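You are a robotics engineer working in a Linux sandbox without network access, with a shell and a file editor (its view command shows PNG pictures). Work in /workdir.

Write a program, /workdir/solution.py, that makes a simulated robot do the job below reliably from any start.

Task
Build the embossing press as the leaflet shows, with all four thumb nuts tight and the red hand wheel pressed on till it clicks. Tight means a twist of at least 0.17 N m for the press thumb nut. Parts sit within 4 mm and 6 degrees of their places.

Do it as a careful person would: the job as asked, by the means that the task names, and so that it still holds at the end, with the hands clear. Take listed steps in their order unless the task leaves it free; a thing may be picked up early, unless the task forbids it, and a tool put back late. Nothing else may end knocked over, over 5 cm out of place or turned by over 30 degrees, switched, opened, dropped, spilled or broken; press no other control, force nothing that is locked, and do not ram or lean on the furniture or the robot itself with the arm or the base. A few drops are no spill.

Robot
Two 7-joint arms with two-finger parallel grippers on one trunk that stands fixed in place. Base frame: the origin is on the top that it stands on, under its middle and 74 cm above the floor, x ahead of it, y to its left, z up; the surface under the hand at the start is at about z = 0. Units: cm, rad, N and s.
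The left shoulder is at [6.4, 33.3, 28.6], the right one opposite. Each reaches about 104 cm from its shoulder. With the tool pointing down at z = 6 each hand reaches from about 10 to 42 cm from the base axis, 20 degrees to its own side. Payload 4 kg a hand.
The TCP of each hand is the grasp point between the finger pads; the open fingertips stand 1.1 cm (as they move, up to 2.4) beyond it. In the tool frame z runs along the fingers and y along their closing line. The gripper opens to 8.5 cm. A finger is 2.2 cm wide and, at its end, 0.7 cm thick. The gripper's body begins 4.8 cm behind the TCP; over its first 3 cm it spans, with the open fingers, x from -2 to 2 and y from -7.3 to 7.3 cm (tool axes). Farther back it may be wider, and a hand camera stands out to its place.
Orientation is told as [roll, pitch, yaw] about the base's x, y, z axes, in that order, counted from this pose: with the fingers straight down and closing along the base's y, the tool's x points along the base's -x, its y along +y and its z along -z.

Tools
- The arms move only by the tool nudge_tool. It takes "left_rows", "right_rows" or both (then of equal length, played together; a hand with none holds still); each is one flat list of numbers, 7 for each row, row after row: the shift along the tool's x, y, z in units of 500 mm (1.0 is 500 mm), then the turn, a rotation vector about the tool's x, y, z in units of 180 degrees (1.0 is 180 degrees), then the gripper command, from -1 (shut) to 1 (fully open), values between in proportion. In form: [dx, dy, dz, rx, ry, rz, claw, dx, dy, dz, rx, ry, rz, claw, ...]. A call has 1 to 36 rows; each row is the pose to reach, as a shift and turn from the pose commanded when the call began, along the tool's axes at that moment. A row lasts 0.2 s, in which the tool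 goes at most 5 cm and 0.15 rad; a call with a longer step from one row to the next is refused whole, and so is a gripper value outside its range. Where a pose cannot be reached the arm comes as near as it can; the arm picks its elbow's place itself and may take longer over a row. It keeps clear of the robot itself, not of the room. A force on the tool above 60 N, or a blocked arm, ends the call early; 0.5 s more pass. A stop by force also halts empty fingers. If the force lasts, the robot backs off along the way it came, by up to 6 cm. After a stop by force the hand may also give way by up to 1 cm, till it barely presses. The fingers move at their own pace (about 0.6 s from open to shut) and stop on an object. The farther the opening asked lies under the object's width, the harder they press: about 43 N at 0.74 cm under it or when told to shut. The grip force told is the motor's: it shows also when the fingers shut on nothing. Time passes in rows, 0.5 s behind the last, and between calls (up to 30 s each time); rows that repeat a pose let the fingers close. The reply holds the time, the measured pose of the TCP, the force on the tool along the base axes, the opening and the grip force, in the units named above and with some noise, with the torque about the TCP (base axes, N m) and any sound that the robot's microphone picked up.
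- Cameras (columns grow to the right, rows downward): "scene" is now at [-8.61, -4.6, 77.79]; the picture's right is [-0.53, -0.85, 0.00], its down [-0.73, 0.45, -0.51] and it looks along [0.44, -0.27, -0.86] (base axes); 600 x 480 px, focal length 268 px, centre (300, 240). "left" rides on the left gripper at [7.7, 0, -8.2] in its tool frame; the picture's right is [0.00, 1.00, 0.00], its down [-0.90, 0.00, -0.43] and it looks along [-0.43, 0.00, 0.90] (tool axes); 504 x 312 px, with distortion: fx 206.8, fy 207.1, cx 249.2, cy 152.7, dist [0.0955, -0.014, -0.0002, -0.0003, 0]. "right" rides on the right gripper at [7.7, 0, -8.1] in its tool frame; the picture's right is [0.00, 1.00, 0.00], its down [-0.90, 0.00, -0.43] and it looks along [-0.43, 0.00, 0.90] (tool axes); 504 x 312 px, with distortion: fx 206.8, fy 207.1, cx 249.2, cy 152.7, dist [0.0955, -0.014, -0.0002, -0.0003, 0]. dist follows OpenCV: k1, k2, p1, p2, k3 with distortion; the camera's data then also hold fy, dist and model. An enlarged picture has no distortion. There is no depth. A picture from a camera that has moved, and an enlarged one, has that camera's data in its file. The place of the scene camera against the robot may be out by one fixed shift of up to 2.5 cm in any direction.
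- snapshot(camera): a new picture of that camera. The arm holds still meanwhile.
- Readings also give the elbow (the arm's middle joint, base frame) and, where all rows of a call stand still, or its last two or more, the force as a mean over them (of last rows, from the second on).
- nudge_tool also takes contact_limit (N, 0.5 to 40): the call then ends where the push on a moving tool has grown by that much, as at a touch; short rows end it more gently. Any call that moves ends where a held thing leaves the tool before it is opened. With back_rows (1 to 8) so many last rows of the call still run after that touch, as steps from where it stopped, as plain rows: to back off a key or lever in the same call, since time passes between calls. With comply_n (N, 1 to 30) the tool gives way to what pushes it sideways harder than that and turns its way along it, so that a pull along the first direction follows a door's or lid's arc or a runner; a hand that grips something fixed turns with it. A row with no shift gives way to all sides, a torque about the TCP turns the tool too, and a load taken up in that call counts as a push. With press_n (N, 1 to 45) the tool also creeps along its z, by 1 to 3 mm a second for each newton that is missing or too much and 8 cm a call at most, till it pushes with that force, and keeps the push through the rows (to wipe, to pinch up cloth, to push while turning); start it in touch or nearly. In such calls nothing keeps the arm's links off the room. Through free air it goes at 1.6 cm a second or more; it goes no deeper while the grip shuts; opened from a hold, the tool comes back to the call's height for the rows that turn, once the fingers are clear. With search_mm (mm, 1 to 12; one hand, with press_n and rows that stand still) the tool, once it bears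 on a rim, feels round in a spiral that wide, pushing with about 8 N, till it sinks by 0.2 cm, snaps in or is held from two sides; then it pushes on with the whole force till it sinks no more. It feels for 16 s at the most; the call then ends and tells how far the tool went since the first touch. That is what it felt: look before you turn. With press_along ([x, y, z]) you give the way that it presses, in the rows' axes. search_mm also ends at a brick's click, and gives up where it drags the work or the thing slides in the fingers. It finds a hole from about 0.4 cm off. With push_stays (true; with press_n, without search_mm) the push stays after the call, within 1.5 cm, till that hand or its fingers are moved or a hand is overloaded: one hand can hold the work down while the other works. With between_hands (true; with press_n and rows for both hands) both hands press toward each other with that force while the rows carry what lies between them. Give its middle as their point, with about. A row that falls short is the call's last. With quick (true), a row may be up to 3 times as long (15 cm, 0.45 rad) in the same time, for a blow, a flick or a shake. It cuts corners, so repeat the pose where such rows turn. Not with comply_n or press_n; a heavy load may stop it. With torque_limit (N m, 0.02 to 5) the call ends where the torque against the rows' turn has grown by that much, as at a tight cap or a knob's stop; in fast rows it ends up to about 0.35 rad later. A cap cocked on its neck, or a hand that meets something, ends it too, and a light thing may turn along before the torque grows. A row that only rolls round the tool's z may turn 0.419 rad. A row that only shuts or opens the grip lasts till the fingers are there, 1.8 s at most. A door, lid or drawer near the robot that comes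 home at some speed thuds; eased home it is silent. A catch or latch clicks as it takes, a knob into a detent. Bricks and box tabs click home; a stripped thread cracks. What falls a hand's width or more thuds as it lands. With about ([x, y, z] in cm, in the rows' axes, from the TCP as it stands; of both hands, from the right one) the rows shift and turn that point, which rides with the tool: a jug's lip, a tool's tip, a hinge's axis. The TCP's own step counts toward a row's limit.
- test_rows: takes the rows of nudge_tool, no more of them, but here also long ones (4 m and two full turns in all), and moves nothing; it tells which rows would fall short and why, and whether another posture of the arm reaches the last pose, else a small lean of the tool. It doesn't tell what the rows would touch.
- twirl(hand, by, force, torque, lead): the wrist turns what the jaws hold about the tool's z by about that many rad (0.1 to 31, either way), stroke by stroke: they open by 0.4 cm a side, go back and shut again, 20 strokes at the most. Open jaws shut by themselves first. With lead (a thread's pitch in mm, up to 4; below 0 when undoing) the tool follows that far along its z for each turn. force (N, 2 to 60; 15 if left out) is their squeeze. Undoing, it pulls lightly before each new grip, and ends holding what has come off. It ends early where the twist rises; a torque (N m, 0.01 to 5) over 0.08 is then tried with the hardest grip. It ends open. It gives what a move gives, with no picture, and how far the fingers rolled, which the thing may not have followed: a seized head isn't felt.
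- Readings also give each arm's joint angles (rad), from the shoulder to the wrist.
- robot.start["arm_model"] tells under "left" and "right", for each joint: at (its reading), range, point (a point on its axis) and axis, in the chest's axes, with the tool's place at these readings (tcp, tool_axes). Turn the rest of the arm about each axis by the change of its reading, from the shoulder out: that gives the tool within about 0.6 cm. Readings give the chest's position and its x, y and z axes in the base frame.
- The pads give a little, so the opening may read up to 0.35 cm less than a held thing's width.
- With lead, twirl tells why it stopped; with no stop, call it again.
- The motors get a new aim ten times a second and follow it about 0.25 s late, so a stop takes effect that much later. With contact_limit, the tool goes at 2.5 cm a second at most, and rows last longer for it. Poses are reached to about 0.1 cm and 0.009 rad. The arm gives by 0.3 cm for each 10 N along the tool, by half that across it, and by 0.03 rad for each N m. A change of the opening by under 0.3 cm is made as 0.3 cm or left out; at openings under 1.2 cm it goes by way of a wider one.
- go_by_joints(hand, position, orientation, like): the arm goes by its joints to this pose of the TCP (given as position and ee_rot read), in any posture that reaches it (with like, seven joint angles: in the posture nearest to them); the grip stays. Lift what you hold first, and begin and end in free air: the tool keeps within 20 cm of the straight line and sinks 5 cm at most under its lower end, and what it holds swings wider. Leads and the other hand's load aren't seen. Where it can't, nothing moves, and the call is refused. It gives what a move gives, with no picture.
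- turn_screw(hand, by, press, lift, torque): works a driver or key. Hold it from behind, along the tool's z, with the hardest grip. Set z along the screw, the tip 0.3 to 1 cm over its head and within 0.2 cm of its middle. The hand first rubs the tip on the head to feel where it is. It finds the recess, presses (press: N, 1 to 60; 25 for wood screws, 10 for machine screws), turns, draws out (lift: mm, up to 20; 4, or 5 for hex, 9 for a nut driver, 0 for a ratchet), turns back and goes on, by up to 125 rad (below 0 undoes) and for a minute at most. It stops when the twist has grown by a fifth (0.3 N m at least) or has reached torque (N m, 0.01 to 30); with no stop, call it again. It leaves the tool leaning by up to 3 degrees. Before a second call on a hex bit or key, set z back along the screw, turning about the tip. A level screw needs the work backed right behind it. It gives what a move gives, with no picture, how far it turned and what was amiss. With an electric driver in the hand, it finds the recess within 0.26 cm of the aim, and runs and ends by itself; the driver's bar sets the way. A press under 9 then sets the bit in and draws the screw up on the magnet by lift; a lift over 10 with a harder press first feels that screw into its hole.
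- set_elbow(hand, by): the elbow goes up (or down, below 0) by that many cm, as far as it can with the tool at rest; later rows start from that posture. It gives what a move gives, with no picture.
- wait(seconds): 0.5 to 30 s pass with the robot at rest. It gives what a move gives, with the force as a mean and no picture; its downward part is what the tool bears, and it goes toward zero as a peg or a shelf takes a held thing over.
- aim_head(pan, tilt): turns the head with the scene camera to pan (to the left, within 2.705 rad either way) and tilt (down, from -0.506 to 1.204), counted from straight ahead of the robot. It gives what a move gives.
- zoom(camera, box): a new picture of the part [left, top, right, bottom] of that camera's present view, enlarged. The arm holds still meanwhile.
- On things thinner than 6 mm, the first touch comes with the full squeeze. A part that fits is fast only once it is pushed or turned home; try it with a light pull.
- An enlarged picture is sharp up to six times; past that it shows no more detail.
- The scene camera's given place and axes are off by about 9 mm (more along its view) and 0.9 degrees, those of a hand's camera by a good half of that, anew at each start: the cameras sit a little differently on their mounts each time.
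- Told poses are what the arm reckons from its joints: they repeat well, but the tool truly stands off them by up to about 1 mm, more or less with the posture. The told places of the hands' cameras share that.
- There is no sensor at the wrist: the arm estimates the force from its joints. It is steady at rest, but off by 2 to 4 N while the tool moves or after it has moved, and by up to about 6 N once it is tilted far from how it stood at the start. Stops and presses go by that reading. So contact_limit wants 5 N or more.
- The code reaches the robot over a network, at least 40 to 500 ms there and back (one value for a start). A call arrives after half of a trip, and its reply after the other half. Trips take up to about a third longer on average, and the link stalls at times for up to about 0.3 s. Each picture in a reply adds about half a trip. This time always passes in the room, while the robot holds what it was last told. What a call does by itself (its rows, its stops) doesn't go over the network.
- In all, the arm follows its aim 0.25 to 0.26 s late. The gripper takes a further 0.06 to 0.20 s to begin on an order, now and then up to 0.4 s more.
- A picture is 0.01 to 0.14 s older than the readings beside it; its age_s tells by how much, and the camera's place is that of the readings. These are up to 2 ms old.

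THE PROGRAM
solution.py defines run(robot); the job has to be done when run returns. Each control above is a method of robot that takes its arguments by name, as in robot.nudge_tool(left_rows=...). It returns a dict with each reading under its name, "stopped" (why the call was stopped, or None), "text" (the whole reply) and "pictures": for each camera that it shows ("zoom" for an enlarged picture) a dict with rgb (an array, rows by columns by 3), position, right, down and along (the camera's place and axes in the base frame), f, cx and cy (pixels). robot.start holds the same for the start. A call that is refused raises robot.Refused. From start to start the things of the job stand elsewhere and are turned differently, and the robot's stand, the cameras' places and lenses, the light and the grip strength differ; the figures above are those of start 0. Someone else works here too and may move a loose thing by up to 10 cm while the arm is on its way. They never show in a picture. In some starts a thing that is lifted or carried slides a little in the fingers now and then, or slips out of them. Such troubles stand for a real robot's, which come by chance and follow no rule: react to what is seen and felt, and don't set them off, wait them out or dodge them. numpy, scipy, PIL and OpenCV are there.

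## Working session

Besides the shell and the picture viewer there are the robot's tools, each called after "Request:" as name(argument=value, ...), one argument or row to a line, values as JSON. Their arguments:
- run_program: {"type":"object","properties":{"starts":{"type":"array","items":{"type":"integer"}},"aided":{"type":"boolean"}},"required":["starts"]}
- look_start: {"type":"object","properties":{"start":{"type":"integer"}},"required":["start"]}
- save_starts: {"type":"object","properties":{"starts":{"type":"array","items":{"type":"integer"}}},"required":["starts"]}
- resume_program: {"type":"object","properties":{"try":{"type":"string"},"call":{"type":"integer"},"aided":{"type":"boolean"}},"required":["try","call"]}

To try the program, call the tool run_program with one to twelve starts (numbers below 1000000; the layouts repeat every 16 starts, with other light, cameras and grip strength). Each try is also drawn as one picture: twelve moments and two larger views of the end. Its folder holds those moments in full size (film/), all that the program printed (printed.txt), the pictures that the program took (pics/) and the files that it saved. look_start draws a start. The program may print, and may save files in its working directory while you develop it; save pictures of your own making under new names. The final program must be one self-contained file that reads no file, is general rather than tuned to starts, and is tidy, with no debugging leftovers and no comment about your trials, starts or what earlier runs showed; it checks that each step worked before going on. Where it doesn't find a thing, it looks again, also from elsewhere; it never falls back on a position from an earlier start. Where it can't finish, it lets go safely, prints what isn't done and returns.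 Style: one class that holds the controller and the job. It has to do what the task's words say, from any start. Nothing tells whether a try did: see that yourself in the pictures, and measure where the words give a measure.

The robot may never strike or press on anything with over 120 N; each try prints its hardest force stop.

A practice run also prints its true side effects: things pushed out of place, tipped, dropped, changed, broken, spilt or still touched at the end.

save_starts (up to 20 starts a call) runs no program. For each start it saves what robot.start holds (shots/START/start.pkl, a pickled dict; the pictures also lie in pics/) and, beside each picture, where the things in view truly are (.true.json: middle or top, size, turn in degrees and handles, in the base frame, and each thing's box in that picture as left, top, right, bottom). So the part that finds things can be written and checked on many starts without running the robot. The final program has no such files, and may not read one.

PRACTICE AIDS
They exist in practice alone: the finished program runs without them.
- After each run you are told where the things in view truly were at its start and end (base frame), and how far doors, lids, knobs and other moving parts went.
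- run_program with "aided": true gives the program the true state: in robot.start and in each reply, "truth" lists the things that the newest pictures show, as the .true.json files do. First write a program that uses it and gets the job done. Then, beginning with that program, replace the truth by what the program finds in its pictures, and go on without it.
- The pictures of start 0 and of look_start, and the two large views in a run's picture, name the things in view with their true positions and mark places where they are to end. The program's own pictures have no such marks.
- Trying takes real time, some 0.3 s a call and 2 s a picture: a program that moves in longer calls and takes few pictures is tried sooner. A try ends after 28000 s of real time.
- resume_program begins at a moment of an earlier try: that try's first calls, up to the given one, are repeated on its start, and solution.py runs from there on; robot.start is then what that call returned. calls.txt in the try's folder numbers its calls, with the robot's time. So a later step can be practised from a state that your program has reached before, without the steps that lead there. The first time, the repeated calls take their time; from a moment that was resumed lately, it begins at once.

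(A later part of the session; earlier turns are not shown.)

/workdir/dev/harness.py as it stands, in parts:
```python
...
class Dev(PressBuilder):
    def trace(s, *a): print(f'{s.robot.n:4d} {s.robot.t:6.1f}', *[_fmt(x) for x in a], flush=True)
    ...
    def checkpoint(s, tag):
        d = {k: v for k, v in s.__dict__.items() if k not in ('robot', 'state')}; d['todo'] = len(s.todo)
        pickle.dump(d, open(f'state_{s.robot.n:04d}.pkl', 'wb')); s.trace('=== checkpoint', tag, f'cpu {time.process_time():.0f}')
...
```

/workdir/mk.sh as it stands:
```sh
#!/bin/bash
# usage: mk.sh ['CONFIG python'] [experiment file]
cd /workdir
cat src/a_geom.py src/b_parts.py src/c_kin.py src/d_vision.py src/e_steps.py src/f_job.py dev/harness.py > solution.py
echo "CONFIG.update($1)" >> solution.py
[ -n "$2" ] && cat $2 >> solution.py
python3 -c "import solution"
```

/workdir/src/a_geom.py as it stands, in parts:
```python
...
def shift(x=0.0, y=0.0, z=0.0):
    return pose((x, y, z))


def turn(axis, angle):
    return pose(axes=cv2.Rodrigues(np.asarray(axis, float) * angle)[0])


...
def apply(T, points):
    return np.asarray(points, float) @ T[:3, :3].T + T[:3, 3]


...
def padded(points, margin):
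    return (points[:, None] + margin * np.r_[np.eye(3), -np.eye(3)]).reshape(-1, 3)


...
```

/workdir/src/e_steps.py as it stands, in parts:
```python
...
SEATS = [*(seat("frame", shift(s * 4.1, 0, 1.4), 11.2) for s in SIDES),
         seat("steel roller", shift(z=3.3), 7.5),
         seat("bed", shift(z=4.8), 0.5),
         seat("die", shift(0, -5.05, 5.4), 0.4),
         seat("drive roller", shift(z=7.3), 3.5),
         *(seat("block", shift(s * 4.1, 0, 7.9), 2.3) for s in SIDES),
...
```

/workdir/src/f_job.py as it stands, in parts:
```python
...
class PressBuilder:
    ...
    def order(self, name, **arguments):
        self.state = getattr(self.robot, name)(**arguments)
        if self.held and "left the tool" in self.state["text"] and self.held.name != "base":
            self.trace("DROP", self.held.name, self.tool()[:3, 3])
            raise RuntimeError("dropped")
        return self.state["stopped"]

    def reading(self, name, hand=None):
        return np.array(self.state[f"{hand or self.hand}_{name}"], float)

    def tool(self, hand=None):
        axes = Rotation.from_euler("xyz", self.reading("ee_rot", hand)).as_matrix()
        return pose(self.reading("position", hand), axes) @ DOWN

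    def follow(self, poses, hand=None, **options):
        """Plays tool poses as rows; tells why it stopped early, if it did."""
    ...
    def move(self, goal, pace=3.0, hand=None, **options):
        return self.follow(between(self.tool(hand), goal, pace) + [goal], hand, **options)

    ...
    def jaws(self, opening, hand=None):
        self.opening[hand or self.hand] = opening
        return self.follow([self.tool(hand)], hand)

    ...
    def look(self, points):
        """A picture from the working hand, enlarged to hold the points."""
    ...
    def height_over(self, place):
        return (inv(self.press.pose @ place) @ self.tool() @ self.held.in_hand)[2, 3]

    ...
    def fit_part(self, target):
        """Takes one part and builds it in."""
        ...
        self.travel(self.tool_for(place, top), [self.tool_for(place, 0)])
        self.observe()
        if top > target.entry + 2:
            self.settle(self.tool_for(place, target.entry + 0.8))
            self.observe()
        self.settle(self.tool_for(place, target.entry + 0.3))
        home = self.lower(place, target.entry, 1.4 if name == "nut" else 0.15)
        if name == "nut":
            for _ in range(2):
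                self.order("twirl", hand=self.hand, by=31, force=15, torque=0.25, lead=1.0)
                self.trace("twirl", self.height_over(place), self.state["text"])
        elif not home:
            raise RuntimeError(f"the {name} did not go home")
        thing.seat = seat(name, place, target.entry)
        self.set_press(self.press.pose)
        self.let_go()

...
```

View /workdir/dev/m.png

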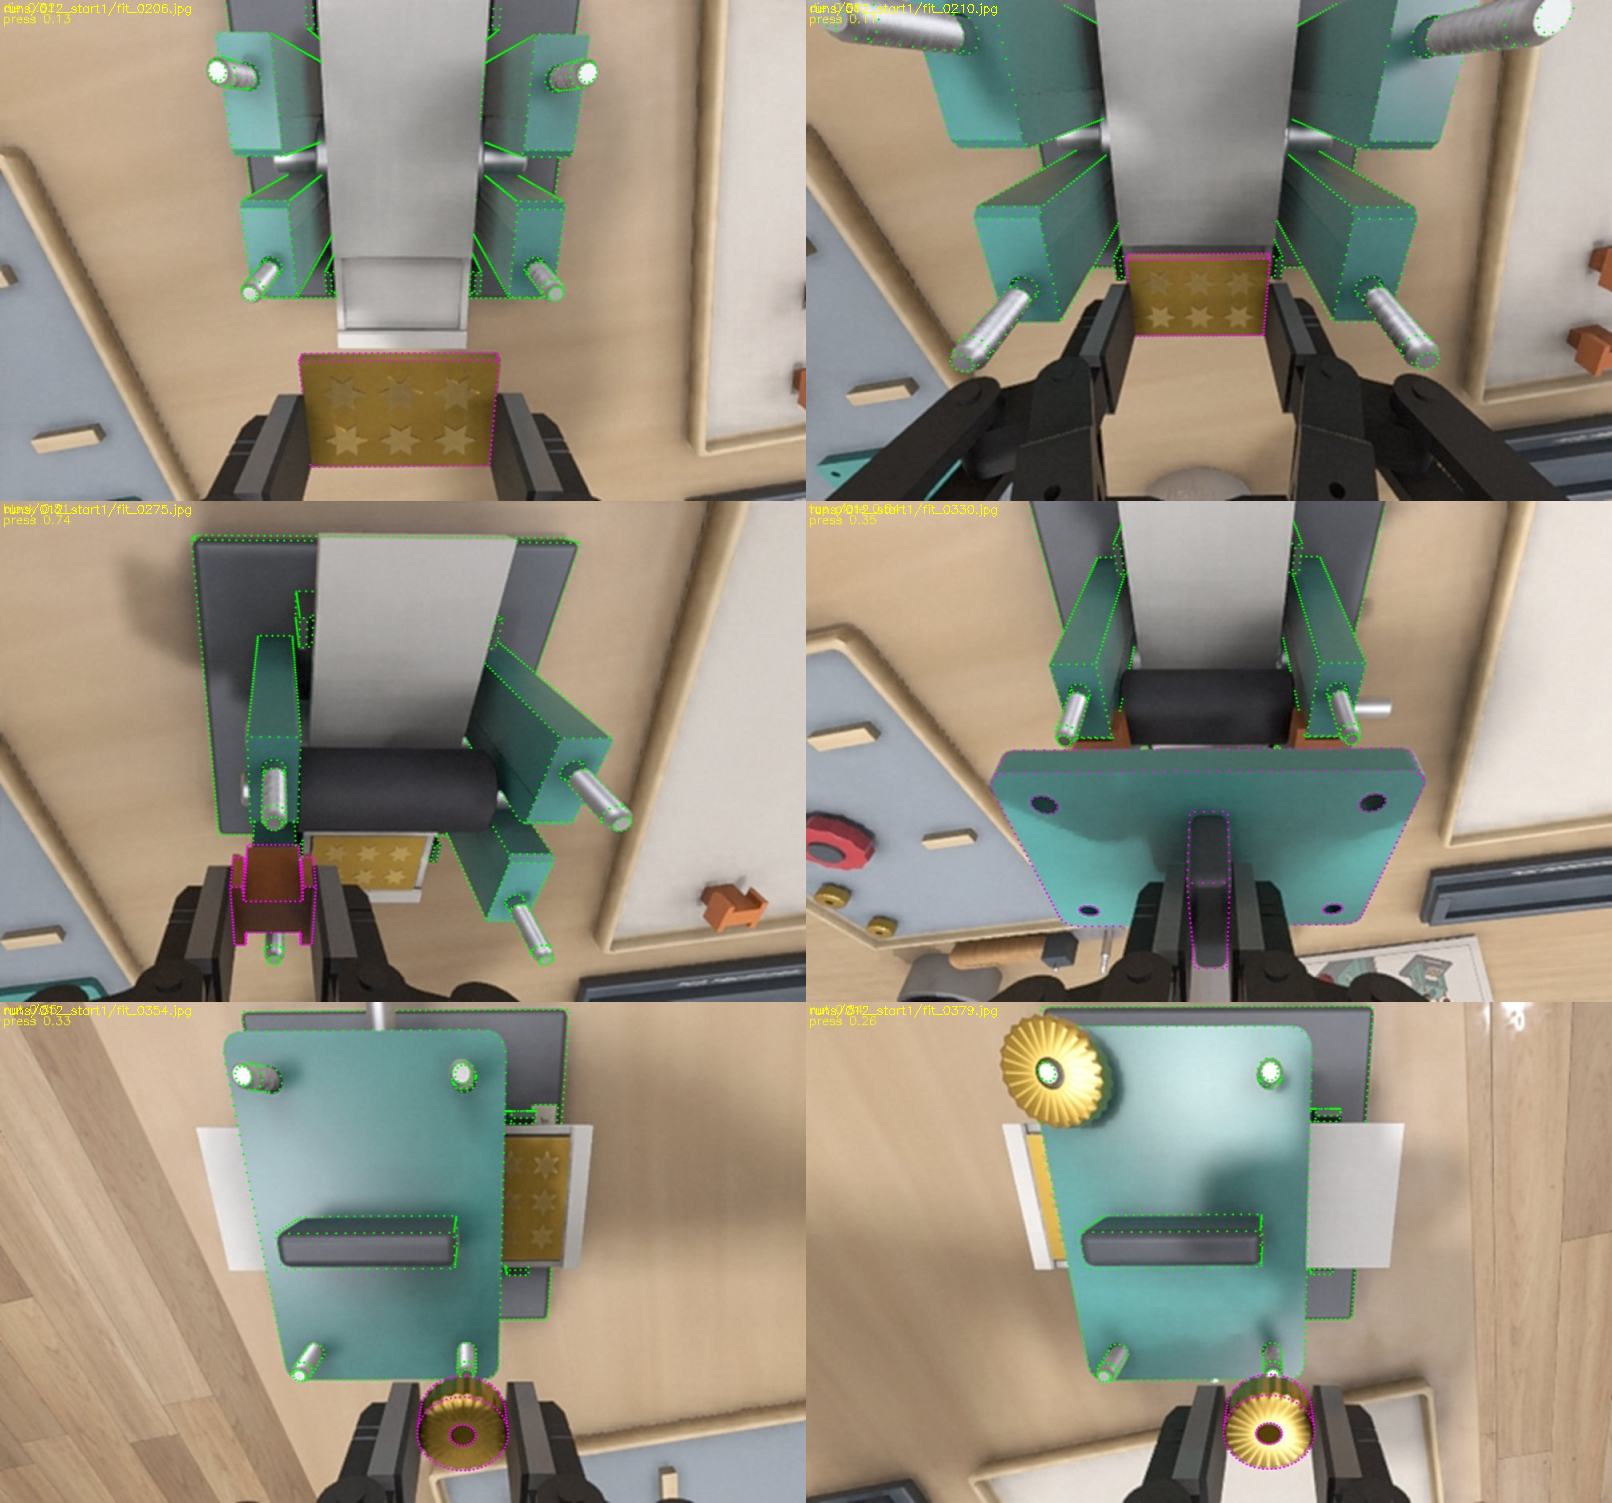

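```bash
cd /workdir; python3 - <<'E'
s=open('src/f_job.py').read()
a=s.index('            for _ in range(2):\n                self.order("twirl"'); b=s.index('        elif not home:')
s=s[:a]+'''            self.checkpoint("twirl")
            for _ in range(5):
                self.trace("joints", self.reading("joint angles"))
                self.order("twirl", hand=self.hand, by=31, force=15, torque=0.25, lead=1.0)
                self.trace("twirl", self.height_over(place), self.reading("joint angles"))
                if "stop" in self.state["text"]:
                    break
'''+s[b:]
open('src/f_job.py','w').write(s)
E
cat > dev/x1.py <<'E'
def experiment(b):
    t0=time.time()
    b.fit_part(b.todo[0]); print('real',time.time()-t0)
    b.move(shift(z=3)@b.tool()); b.look(apply(b.press.pose,padded(np.array([[-4.1,-2.6,11.7]]),2)))
E
./mk.sh "resume='/workdir/runs/012_start1/state_0338.pkl',keep=True,textlen=600" dev/x1.py; grep -n "" runs/012_start1/calls.txt | sed -n '1,2p;176,180p;338,340p'
```

```text
1:1 1.2 s nudge_tool
2:2 2.3 s nudge_tool
176:176 344.0 s go_by_joints
177:177 344.9 s nudge_tool
178:178 345.1 s zoom
179:179 348.1 s nudge_tool
180:180 349.1 s nudge_tool
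338:338 586.7 s nudge_tool
339:339 594.1 s go_by_joints
340:340 595.5 s nudge_tool
```

Request:
resume_program(
  try="012_start1",
  call=338,
)

```text
start 1: the program ran to its end; ended at 818 s after 28 calls; force stops 0; side effects: none; picture: runs/013_start1/film.png
truly, at the start (base frame, cm): embossing press base middle [24.5, -36.4, 6.3], turned 22.0 degrees; teal side frame middle [21.6, -72.8, 5.0], turned 91.0 degrees; orange pressure block middle [18.9, -59.8, 1.7], turned 91.0 degrees; teal side frame middle [21.5, -67.3, 5.0], turned 91.0 degrees; orange pressure block middle [24.4, -59.7, 1.7], turned 91.0 degrees; steel roller middle [31.0, -65.1, 2.4], turned 107.0 degrees; black drive roller middle [38.5, -64.9, 2.4], turned -99.0 degrees; white press bed middle [28.9, -16.5, 1.9], turned 89.0 degrees; brass star die middle [34.5, -9.3, 1.6], turned 89.0 degrees; teal top plate middle [14.9, -13.0, 2.1], turned 89.0 degrees; press thumb nut middle [13.6, -1.7, 1.3], turned 89.0 degrees; press thumb nut middle [19.4, -1.8, 1.3], turned 89.0 degrees; press thumb nut middle [25.2, -1.9, 1.3], turned 89.0 degrees; press thumb nut middle [31.0, -1.9, 1.3], turned 89.0 degrees; red hand wheel middle [26.0, -8.5, 1.7], turned 89.0 degrees; press bed tray middle [24.5, -9.7, 0.8], turned 89.0 degrees
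truly, at the end (base frame, cm): embossing press base middle [35.4, -39.4, 6.3], turned -102.0 degrees; teal side frame middle [34.6, -43.4, 5.8], turned 78.0 degrees; teal side frame middle [36.3, -35.4, 5.8], turned 78.0 degrees; black drive roller middle [35.2, -40.4, 7.3], turned 168.0 degrees; white press bed middle [35.5, -39.4, 5.3], turned -102.0 degrees; brass star die middle [30.5, -38.3, 5.5], turned 78.0 degrees; teal top plate middle [35.4, -39.4, 11.7], turned 78.0 degrees; press thumb nut middle [13.6, -1.7, 1.3], turned 89.0 degrees; press thumb nut middle [19.4, -1.8, 1.3], turned 89.0 degrees; press thumb nut middle [25.2, -1.9, 1.3], turned 89.0 degrees; press thumb nut middle [33.7, -34.9, 11.6], turned 147.0 degrees; red hand wheel middle [26.0, -8.5, 1.7], turned 89.0 degrees; press bed tray middle [24.5, -9.7, 0.8], turned 89.0 degrees; press roller tray middle [30.0, -65.1, 0.9], turned 91.0 degrees; roller handle middle [6.0, -13.9, 2.5], turned 90.0 degrees
 338    0.0 plan nut 0.048
 341  595.5 recheck nut 0.759 [-0.096 -0.054  0.    -0.    -0.    -0.   ]
 349  606.4 grip None 2.41 [ 0.055  0.019  0.019  0.002  0.002 -0.   ]
 354  622.6 observe 0.853 [-0.011  0.011  0.056 -0.     0.003 -0.   ] 0.845 [-0.022 -0.083 -0.02   0.001 -0.    -0.001]
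 358  628.9 lower None 1.001 [0. 0.]
   # 359 nudge_tool | row 8: CONTACT
 359  631.0 lower row 8: CONTACT 0.531 [0. 0.]
 359  631.0 === checkpoint twirl cpu 3
 359  631.0 joints [-0.068  0.195  0.007  2.272 -0.003  0.675 -1.707]
   # 360 twirl | fingers rolled: 15.184 / strokes: 6
 360  693.6 twirl 0.201 [ 0.976  0.942  1.845  2.309 -0.93   1.335 -3.063]
 360  693.6 joints [ 0.976  0.942  1.845  2.309 -0.93   1.335 -3.063]
   # 361 twirl | fingers rolled: 15.708 / strokes: 6
 361  764.2 twirl -0.108 [ 0.977  0.953  1.843  2.318 -0.942  1.33  -3.065]
 361  764.2 joints [ 0.977  0.953  1.843  2.318 -0.942  1.33  -3.065]
   # 362 twirl | fingers rolled: 7.208 / strokes: 5 / stopped: the twist at the wrist rose to the torque asked for
 362  814.8 twirl -0.429 [ 0.843  0.349  1.15   2.323 -0.489  0.724 -1.087]
real 251.18891263008118
 366  818.0 === checkpoint end cpu 4
```

```bash
cd /workdir; cat > dev/x1.py <<'E'
def experiment(b):
    print(b.arm.axes[6]@b.arm.tool[:3,2])
    place=SEATS[9].pose
    print([ (t['name'],{k:v for k,v in t.items() if k not in('name','box','size')}) for t in b.state.get('truth',[]) if 'nut' in t['name']])
    b.jaws(3.6)
    sgn=np.sign(b.arm.axes[6]@b.arm.tool[:3,2])
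    def roll(a,lead=0,**k):
        n=int(np.ceil(abs(a)/0.4)); T=b.tool()
        return b.follow([T@turn(Z,a*i/n)@shift(z=lead*a*i/n/2/np.pi) for i in range(1,n+1)],**k)
    roll((0-b.reading('joint angles')[6])*sgn)
    b.trace('q',b.reading('joint angles'))
    b.order("twirl", hand=b.hand, by=8, force=15, torque=0.25, lead=1.0)
    b.trace('twirl',b.height_over(place),b.reading('joint angles'))
    for i in range(7):
        roll((-2.6*sgn-b.reading('joint angles')[6])*sgn)
        b.jaws(0); t=b.reading('ft_torque')
        st=roll(5.2,0.1,torque_limit=0.1)
        b.trace('stroke',st,b.height_over(place),b.reading('joint angles'),b.reading('ft_torque')-t,b.reading('wrist_force'))
        b.jaws(3.4)
        if st: break
    roll((-1.0*sgn-b.reading('joint angles')[6])*sgn)
    for tq in (0.25,0.25,0.2):
        b.order("twirl", hand=b.hand, by=8, force=15, torque=tq, lead=1.0)
        b.trace('twirl',b.height_over(place),b.reading('joint angles'))
    b.move(shift(z=6)@b.tool()); b.look(apply(b.press.pose,padded(np.array([[-4.1,-2.6,11.7]]),2))); b.order('wait',seconds=0.5)
    print([ (t['name'],{k:v for k,v in t.items() if k not in('name','box','size')}) for t in b.state.get('truth',[]) if 'nut' in t['name']])
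E
./mk.sh "resume='/workdir/runs/013_start1/state_0359.pkl',textlen=600" dev/x1.py
```

```text
(no output)
```

Request:
resume_program(
  try="013_start1",
  call=359,
  aided=true,
)

```text
start 1: the program ran to its end; ended at 804 s after 22 calls; force stops 0; side effects: none; picture: runs/014_start1/film.png
truly, at the start (base frame, cm): embossing press base middle [24.5, -36.4, 6.3], turned 22.0 degrees; teal side frame middle [21.6, -72.8, 5.0], turned 91.0 degrees; orange pressure block middle [18.9, -59.8, 1.7], turned 91.0 degrees; teal side frame middle [21.5, -67.3, 5.0], turned 91.0 degrees; orange pressure block middle [24.4, -59.7, 1.7], turned 91.0 degrees; steel roller middle [31.0, -65.1, 2.4], turned 107.0 degrees; black drive roller middle [38.5, -64.9, 2.4], turned -99.0 degrees; white press bed middle [28.9, -16.5, 1.9], turned 89.0 degrees; brass star die middle [34.5, -9.3, 1.6], turned 89.0 degrees; teal top plate middle [14.9, -13.0, 2.1], turned 89.0 degrees; press thumb nut middle [13.6, -1.7, 1.3], turned 89.0 degrees; press thumb nut middle [19.4, -1.8, 1.3], turned 89.0 degrees; press thumb nut middle [25.2, -1.9, 1.3], turned 89.0 degrees; press thumb nut middle [31.0, -1.9, 1.3], turned 89.0 degrees; red hand wheel middle [26.0, -8.5, 1.7], turned 89.0 degrees; press bed tray middle [24.5, -9.7, 0.8], turned 89.0 degrees
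truly, at the end (base frame, cm): embossing press base middle [35.4, -39.4, 6.3], turned -102.0 degrees; teal side frame middle [34.6, -43.5, 5.8], turned 78.0 degrees; teal side frame middle [36.3, -35.4, 5.8], turned 78.0 degrees; black drive roller middle [35.2, -40.4, 7.3], turned 168.0 degrees; white press bed middle [35.5, -39.4, 5.3], turned -102.0 degrees; brass star die middle [30.5, -38.3, 5.5], turned 78.0 degrees; teal top plate middle [35.4, -39.4, 11.7], turned 78.0 degrees; press thumb nut middle [13.6, -1.7, 1.3], turned 89.0 degrees; press thumb nut middle [19.4, -1.8, 1.3], turned 89.0 degrees; press thumb nut middle [25.2, -1.9, 1.3], turned 89.0 degrees; press thumb nut middle [33.7, -34.9, 11.6], turned 149.0 degrees; red hand wheel middle [26.0, -8.5, 1.7], turned 89.0 degrees; press bed tray middle [24.5, -9.7, 0.8], turned 89.0 degrees; press roller tray middle [30.0, -65.1, 0.9], turned 91.0 degrees; roller handle middle [6.0, -13.9, 2.5], turned 90.0 degrees; iron type holder middle [6.0, -64.0, 1.1], turned 90.0 degrees
-0.999999999999995
[('press thumb nut', {'centre': [13.6, -1.7, 1.3], 'yaw': 89.0, 'tilt': 0, 'foot_top_z': [0.6, 2.0]}), ('press thumb nut', {'centre': [19.4, -1.8, 1.3], 'yaw': 89.0, 'tilt': 0, 'foot_top_z': [0.6, 2.0]}), ('press thumb nut', {'centre': [25.2, -1.9, 1.3], 'yaw': 89.0, 'tilt': 0, 'foot_top_z': [0.6, 2.0]}), ('press thumb nut', {'centre': [33.7, -34.9, 12.2], 'yaw': 167.0, 'tilt': 0, 'foot_top_z': [11.5, 12.9]})]
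 361  633.8 q [-0.998  0.475 -1.225  2.248  0.628  0.827 -0.719]
   # 362 twirl | fingers rolled: 7.994 / strokes: 4
 362  667.1 twirl 0.351 [-0.122  0.202 -0.056  2.274  0.014  0.667 -1.74 ]
 367  678.5 stroke None 0.132 [ 1.007  0.59   1.55   2.314 -0.75   0.963 -1.634] [-0.14  0.21 -0.09] [-2.8 -3.9 -0.4]
   # 373 nudge_tool | row 2: the torque grew by the amount asked
 373  689.2 stroke row 2: the torque grew by the amount asked 0.191 [ 0.298  0.208  0.443  2.292 -0.147  0.665 -1.042] [-0.01  0.11  0.03] [ 1.7  0.6 -1. ]
   # 376 twirl | fingers rolled: 7.994 / strokes: 4
 376  725.9 twirl 0.061 [-0.185  0.208 -0.131  2.283  0.047  0.646 -0.949]
   # 377 twirl | fingers rolled: 7.994 / strokes: 4
 377  761.8 twirl -0.128 [ 0.977  0.496  1.431  2.321 -0.677  0.86  -1.777]
   # 378 twirl | fingers rolled: 6.248 / strokes: 5 / stopped: the twist at the wrist rose to the torque asked for
 378  801.2 twirl -0.168 [ 0.836  0.337  1.15   2.32  -0.482  0.731 -1.045]
[('press thumb nut', {'centre': [13.6, -1.7, 1.3], 'yaw': 89.0, 'tilt': 0, 'foot_top_z': [0.6, 2.0]}), ('press thumb nut', {'centre': [19.4, -1.8, 1.3], 'yaw': 89.0, 'tilt': 0, 'foot_top_z': [0.6, 2.0]}), ('press thumb nut', {'centre': [25.2, -1.9, 1.3], 'yaw': 89.0, 'tilt': 0, 'foot_top_z': [0.6, 2.0]}), ('press thumb nut', {'centre': [33.7, -34.9, 11.6], 'yaw': 149.0, 'tilt': 0, 'foot_top_z': [10.9, 12.3]})]
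 381  803.9 === checkpoint end cpu 2
```

```bash
cd /workdir && ls && cat mk.sh && wc -l src/* dev/* && cat src/a_geom.py src/b_parts.py
```

```text
dev
mk.sh
pics
runs
shots
solution.py
src
start0
#!/bin/bash
# usage: mk.sh ['CONFIG python'] [experiment file]
cd /workdir
cat src/a_geom.py src/b_parts.py src/c_kin.py src/d_vision.py src/e_steps.py src/f_job.py dev/harness.py > solution.py
echo "CONFIG.update($1)" >> solution.py
[ -n "$2" ] && cat $2 >> solution.py
python3 -c "import solution"
     185 src/a_geom.py
     120 src/b_parts.py
      76 src/c_kin.py
     274 src/d_vision.py
      70 src/e_steps.py
     461 src/f_job.py
      18 dev/c1.py
    2627 dev/close.pkl
      37 dev/ctl0.py
      22 dev/data.py
      20 dev/e1.py
      35 dev/e2.py
      24 dev/e3.py
      17 dev/e4.py
      41 dev/e5.py
      15 dev/g1.py
      71 dev/harness.py
      16 dev/k1.py
   13149 dev/leaf.png
      18 dev/leaf.py
      49 dev/lib0.py
    8307 dev/m.png
      21 dev/m1.py
   12344 dev/m2.png
      17 dev/m2.py
      28 dev/m3.py
      36 dev/m4.py
      14 dev/mont.py
      17 dev/r1.py
      24 dev/r2.py
      31 dev/refine.py
      21 dev/t1.py
      23 dev/t2.py
      31 dev/t3.py
      73 dev/v0.py
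      14 dev/v1.py
      26 dev/x1.py
   38372 total
import functools
import itertools
from types import SimpleNamespace as Record

import cv2
import numpy as np
from scipy.optimize import least_squares
from scipy.spatial import ConvexHull
from scipy.spatial.transform import Rotation

X, Y, Z = np.eye(3)


# ---------------------------------------------------------------- poses (4 x 4 matrices, cm)

def unit(v):
    return v / np.maximum(np.linalg.norm(v, axis=-1, keepdims=True), 1e-12)


def wrap(angle):
    return (angle + np.pi) % (2 * np.pi) - np.pi


def pose(place=(0, 0, 0), axes=np.eye(3)):
    T = np.eye(4)
    T[:3, :3], T[:3, 3] = axes, place
    return T


def shift(x=0.0, y=0.0, z=0.0):
    return pose((x, y, z))


def turn(axis, angle):
    return pose(axes=cv2.Rodrigues(np.asarray(axis, float) * angle)[0])


def step(vector):
    """The pose for a shift and a rotation vector."""
    return pose(vector[:3], cv2.Rodrigues(np.array(vector[3:6], float))[0])


def vector_of(T):
    return np.r_[T[:3, 3], Rotation.from_matrix(T[:3, :3]).as_rotvec()]


def inv(T):
    return pose(-T[:3, :3].T @ T[:3, 3], T[:3, :3].T)


def apply(T, points):
    return np.asarray(points, float) @ T[:3, :3].T + T[:3, 3]


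def flat(x, y, z, yaw):
    return shift(x, y, z) @ turn(Z, yaw)


def yaw_of(T):
    return np.arctan2(T[1, 0], T[0, 0])


def upright(T, height):
    """The pose without its tilt; the point at that height on its z axis stays."""
    return flat(*apply(T, height * Z) - height * Z, yaw_of(T))


def angle_between(a, b):
    return np.arccos(np.clip(unit(a) @ unit(b), -1, 1))


def between(a, b, pace, turn_pace=0.13):
    """Even steps from pose a to pose b."""
    v = vector_of(inv(a) @ b)
    n = int(np.ceil(max(np.linalg.norm(v[:3]) / pace, np.linalg.norm(v[3:]) / turn_pace, 1)))
    return [a @ step(v * (k + 1) / n) for k in range(n)]


def apart(a, b):
    """The level distance between two places."""
    return np.linalg.norm(np.asarray(a)[..., :2] - np.asarray(b)[..., :2], axis=-1)


DOWN = turn(Y, np.pi)


# ---------------------------------------------------------------- shapes: unions of convex solids

def box(x, y, z):
    """Corners of a box; each side is a range, or a half width about zero."""
    sides = [s if np.ndim(s) else (-s, s) for s in (x, y, z)]
    return np.array(list(itertools.product(*sides)), float)


def ring(radius, z, x=0.0, y=0.0, n=24):
    a = np.arange(n) * 2 * np.pi / n
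    return np.c_[x + radius * np.cos(a), y + radius * np.sin(a), np.full(n, z)]


def drum(radius, z0, z1, x=0.0, y=0.0, top=None, n=24):
    return np.r_[ring(radius, z0, x, y, n), ring(top or radius, z1, x, y, n)]


def axle(radius, x0, x1):
    return drum(radius, x0, x1)[:, [2, 0, 1]]


def slab(x, y, z0, z1, corner):
    """A plate with rounded corners."""
    return np.vstack([drum(corner, z0, z1, sx * (x - corner), sy * (y - corner), n=16)
                      for sx in (-1, 1) for sy in (-1, 1)])


def padded(points, margin):
    return (points[:, None] + margin * np.r_[np.eye(3), -np.eye(3)]).reshape(-1, 3)


def edge_samples(a, b, spacing):
    n = max(1, int(round(np.linalg.norm(b - a) / spacing)))
    return a + np.outer((np.arange(n) + 0.5) / n, b - a), np.tile((b - a) / n, (n, 1))


def depth_in(solids, points):
    """How deep points lie in the union of the solids (below zero: outside)."""
    return np.max([-(points @ s.planes[:, :3].T + s.planes[:, 3]).max(axis=-1) for s in solids], axis=0)


def make_shape(bodies, marks=(), spacing=0.25):
    """Convex bodies and outlines drawn on level faces -> solids, and points along all edges."""
    solids, rows = [], []
    for corners in bodies:
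        hull = ConvexHull(corners)
        corners_used = corners[hull.vertices]
        middle = corners_used.mean(axis=0)
        solids.append(Record(corners=corners_used, planes=np.unique(hull.equations.round(6), axis=0), middle=middle,
                             radius=np.linalg.norm(corners_used - middle, axis=1).max(),
                             low=hull.min_bound, high=hull.max_bound))
        for i, neighbours in enumerate(hull.neighbors):
            for k, j in enumerate(neighbours):
                n1, n2 = hull.equations[i, :3], hull.equations[j, :3]
                if i < j and n1 @ n2 < 0.99999:
                    p, t = edge_samples(*corners[np.delete(hull.simplices[i], k)], spacing)
                    rows.append(np.c_[p, t, np.tile(np.r_[n1, n2, n1 @ n2 > 0.85], (len(p), 1))])
    rows = np.vstack(rows)
    p, t, n1 = rows[:, :3], unit(rows[:, 3:6]), rows[:, 6:9]
    around = (np.arange(12) + 0.5) * np.pi / 6
    probes = p + 0.01 * (np.cos(around)[:, None, None] * n1 + np.sin(around)[:, None, None] * np.cross(t, n1))
    filled = (depth_in(solids, probes) > 0).sum(axis=0)
    rows = rows[(filled < 11) & ((filled != 6) | (rows[:, 12] > 0))]
    for outline in marks:
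        for a, b in zip(outline, np.roll(outline, 1, axis=0)):
            p, t = edge_samples(a, b, spacing)
            rows = np.r_[rows, np.c_[p, t, np.tile(np.r_[Z, Z, 0], (len(p), 1))]]
    return Record(solids=solids, points=rows[:, :3], along=rows[:, 3:6], n1=rows[:, 6:9], n2=rows[:, 9:12],
                  smooth=rows[:, 12] > 0, corners=np.vstack([s.corners for s in solids]))


def moved_solid(s, T):
    corners, normals = apply(T, s.corners), s.planes[:, :3] @ T[:3, :3].T
    return Record(corners=corners, planes=np.c_[normals, s.planes[:, 3] - normals @ T[:3, 3]], radius=s.radius,
                  middle=apply(T, s.middle), low=corners.min(axis=0), high=corners.max(axis=0))


def joined(pieces):
    """One shape from several, each given with its pose."""
    places = {key: np.vstack([apply(T, getattr(s, key)) for s, T in pieces]) for key in ("points", "corners")}
    ways = {key: np.vstack([getattr(s, key) @ T[:3, :3].T for s, T in pieces]) for key in ("along", "n1", "n2")}
    return Record(solids=[moved_solid(solid, T) for s, T in pieces for solid in s.solids],
                  smooth=np.concatenate([s.smooth for s, T in pieces]), **places, **ways)


def hidden(shape, T, eye, points):
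    """Which points the shape at pose T hides from the eye."""
    eye, points = apply(inv(T), eye), apply(inv(T), points)
    length = np.linalg.norm(points - eye, axis=1)
    rays = (points - eye) / length[:, None]
    out = np.zeros(len(points), bool)
    for s in shape.solids:
        near = np.flatnonzero(~out & (np.linalg.norm(np.cross(rays, s.middle - eye), axis=1) < s.radius))
        slope = rays[near] @ s.planes[:, :3].T
        t = -(s.planes[:, :3] @ eye + s.planes[:, 3] + 0.012) / np.where(np.abs(slope) < 1e-9, 1e-9, slope)
        enter = np.where(slope < -1e-9, t, 0).max(axis=1)
        leave = np.where(slope >= -1e-9, t, np.inf).min(axis=1)
        out[near] = (enter > 0) & (enter < np.minimum(leave, length[near]))
    return out


# ---------------------------------------------------------------- the kit
# The press frame has its origin under the middle of the base, the label toward -y and the wheel toward +x.

SIDES = (-1, 1)
RODS = [(sx * 4.1, sy * 2.6) for sy in SIDES for sx in SIDES]
ROD_TOP = 12.6
PRESS_HEIGHT = 13.2
LABEL = np.array([[-3.53, -5.6, 1.4], [3.53, -5.6, 1.4], [3.53, -6.74, 1.4], [-3.53, -6.74, 1.4]])


def span(side, near, far):
    return sorted((side * near, side * far))


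def base_shape():
    ear = [(3.29, 4.75), (2.85, 4.75), (2.85, 5.05), (3.05, 5.25), (3.29, 5.25)]
    bodies = [box(7.17, 6.97, (0, 1.3))] + [box(3.29, span(s, 4.34, 5.28), (1.4, 4.75)) for s in SIDES]
    for x, y in RODS:
        bodies += [drum(0.275, 1.4, 10.6, x, y, n=12), drum(0.3, 10.6, 12.25, x, y, n=12),
                   drum(0.3, 12.25, ROD_TOP, x, y, top=0.2, n=12),
                   np.array([[np.sign(x) * u, np.sign(y) * v, z] for u, z in ear for v in (4.34, 5.28)])]
    return make_shape(bodies, [LABEL])


def frame_shape():
    post = [(0.625, 0), (3.6, 0), (3.6, 8.8), (0.82, 8.8), (0.625, 8.6)]
    posts = [np.array([[x, s * y, z] for x in (-0.7, 0.7) for y, z in post]) for s in SIDES]
    return make_shape(posts + [box(0.7, 0.625, (0, 1.3))], [ring(0.325, 8.8, 0, s * 2.6, 12) for s in SIDES])


def roller_shape(*extra):
    return make_shape([axle(1.5, -3.23, 3.23), axle(0.6, -5.12, -3.23), axle(0.6, 3.23, 5.12), *extra])


def bed_shape():
    ends = [[(7.5, 0.6), (7.5, 1), (-3.3, 1), (-3.42, 0.88), (-3.42, 0.6)],
            [(-7.5, 0.6), (-7.5, 1), (-6.8, 1), (-6.68, 0.88), (-6.68, 0.6)]]
    return make_shape([box(2.8, 7.5, (0, 0.6))] + [box(span(s, 2.45, 2.8), (-6.68, -3.42), (0.6, 0.72)) for s in SIDES]
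                      + [np.array([[x, y, z] for x in (-2.8, 2.8) for y, z in end]) for end in ends])


def block_shape():
    return make_shape([box(0.74, 0.6, (0, 2.2))] + [box(span(s, 0.74, 1.05), 1.1, (1.1, 2.2)) for s in SIDES],
                      spacing=0.12)


def kind(shape, colour, core, rest=0.6, repeats=2, roll=None, sure=0.85):
    """core: points inside the coloured part; rest: height of the origin in the tray;
    repeats: how often it looks the same in one turn about z (0: round); roll: an axis it is round about."""
    return Record(shape=shape, colour=colour, core=np.array(core, float), rest=rest, repeats=repeats, roll=roll,
                  sure=sure)


def grid(x, y, z):
    return list(itertools.product(x, y, z))


KINDS = {
    "base": kind(base_shape(), "dark", grid((-6, -2, 2, 6), (-3, 0, 3), [1.3]) + grid((-6, 6), (-6, 6), [1.3]), 0.0, 1),
    "frame": kind(frame_shape(), "teal", grid([0], (-3.2, -1.4, 1.4, 3.2), (1, 4, 7))),
    "steel roller": kind(roller_shape(), "light", grid((-2.5, 0, 2.5), (-0.5, 0.5), [0]), 2.4, roll=0),
    "bed": kind(bed_shape(), "light", grid((-2, 0, 2), (-6, -2, 2, 6), [0.5]), 1.4, 1),
    "die": kind(make_shape([box(2.4, 1.6, (0, 0.4))], spacing=0.15), "brass",
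                grid((-2, -0.7, 0.7, 2), (-1.3, 0, 1.3), [0.3]), 1.4),
    "drive roller": kind(roller_shape(axle(0.45, 5.12, 7.32)), "black", grid((-2.5, 0, 2.5), (-0.8, 0, 0.8), [0]),
                         2.4, 1, roll=0),
    "block": kind(block_shape(), "orange", grid((-0.5, 0.5), (-0.3, 0.3), (0.8, 1.9))),
    "top plate": kind(make_shape([slab(5.2, 3.7, 0, 0.8, 0.6), box(0.48, 2.32, (0.8, 2.95))],
                                 [ring(0.33, 0.8, x, y, 12) for x, y in RODS]),
                      "teal", grid((-4.4, -2.6, 2.6, 4.4), (-1.6, 0, 1.6), [0.7]) + grid((-2, 2), (-3.2, 3.2), [0.7])),
    "nut": kind(make_shape([drum(1.155, 0.4, 1.4, n=32), drum(0.7, 0, 0.4)], [ring(0.328, 1.4, n=24)], spacing=0.12),
                "brass", ring(0.75, 1.2, n=8), repeats=0, roll=2, sure=0.75),
    "wheel": kind(make_shape([drum(2.5, 0.7, 1.8, n=42), drum(1.14, 1.8, 2.2, n=32), drum(0.9, 0, 0.7)], spacing=0.2),
                  "red", ring(1.9, 1.6, n=12), repeats=0, roll=2, sure=0.55),
}


# ---------------------------------------------------------------- the hand, in its tool frame

OPEN = 8.5


def tip_length(width):
    """How far the fingertips stand beyond the TCP; they swing forward as they shut."""
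    return np.sqrt(5.71 ** 2 - (width / 2 - 0.49) ** 2) - 3.25


@functools.cache
def hand_shape(width):
    y, tip = width / 2, tip_length(width)
    elbow = -8.6 + 0.3 * (OPEN - width)
    bodies = [np.r_[box(1.5, 2.1, (-5.0, -4.8)), box(1.5, 4.1, (-10, -7.5))], drum(3.8, -17, -10, n=12),
              drum(4.7, -34, -17, n=12), box((-5.6, -3), 2.0, (-12, -8.2)), box((6.3, 9.8), 1.4, (-11.6, -8.3)),
              box((3.5, 7), 0.6, (-12.6, -10.2)), box((3, 8.3), 4.6, (-17.2, -13.4))]
    for s in SIDES:
        bodies += [box(1.1, span(s, y, y + 0.7), (tip - 3.75, tip)),
                   box(1.1, span(s, y + 0.7, y + 1.35), (tip - 3.75, tip - 0.6)),
                   np.r_[box(1.5, span(s, y + 0.1, y + 1.5), (tip - 5, tip - 3.75)),
                         box(1.5, span(s, y + 2, y + 3.2), (tip - 5.4, tip - 4.5))],
                   np.r_[box(1.8, span(s, y + 0.15, y + 1.35), (tip - 5.4, tip - 5.2)),
                         box(1.95, span(s, 0.6, 1.95), (-8.2, -7.4))],
                   np.r_[box(1.4, span(s, y + 2, y + 3.2), (tip - 5.4, tip - 5.2)),
                         box(1.5, span(s, 5.6, 7.0), (elbow - 0.6, elbow + 0.4))]]
    return make_shape(bodies, spacing=0.5)


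def clearance(a, A, b, B):
    """Roughly the least gap between shape a at pose A and shape b at pose B."""
    least = 5.0
    for one, other, T in ((a, b, inv(B) @ A), (b, a, inv(A) @ B)):
        points = apply(T, np.r_[one.points, one.corners])
        for s in other.solids:
            near = points[((points > s.low - least) & (points < s.high + least)).all(axis=1)]
            if len(near):
                least = min(least, max(0.0, -depth_in([s], near).max()))
            if least == 0:
                return least
    return least
```

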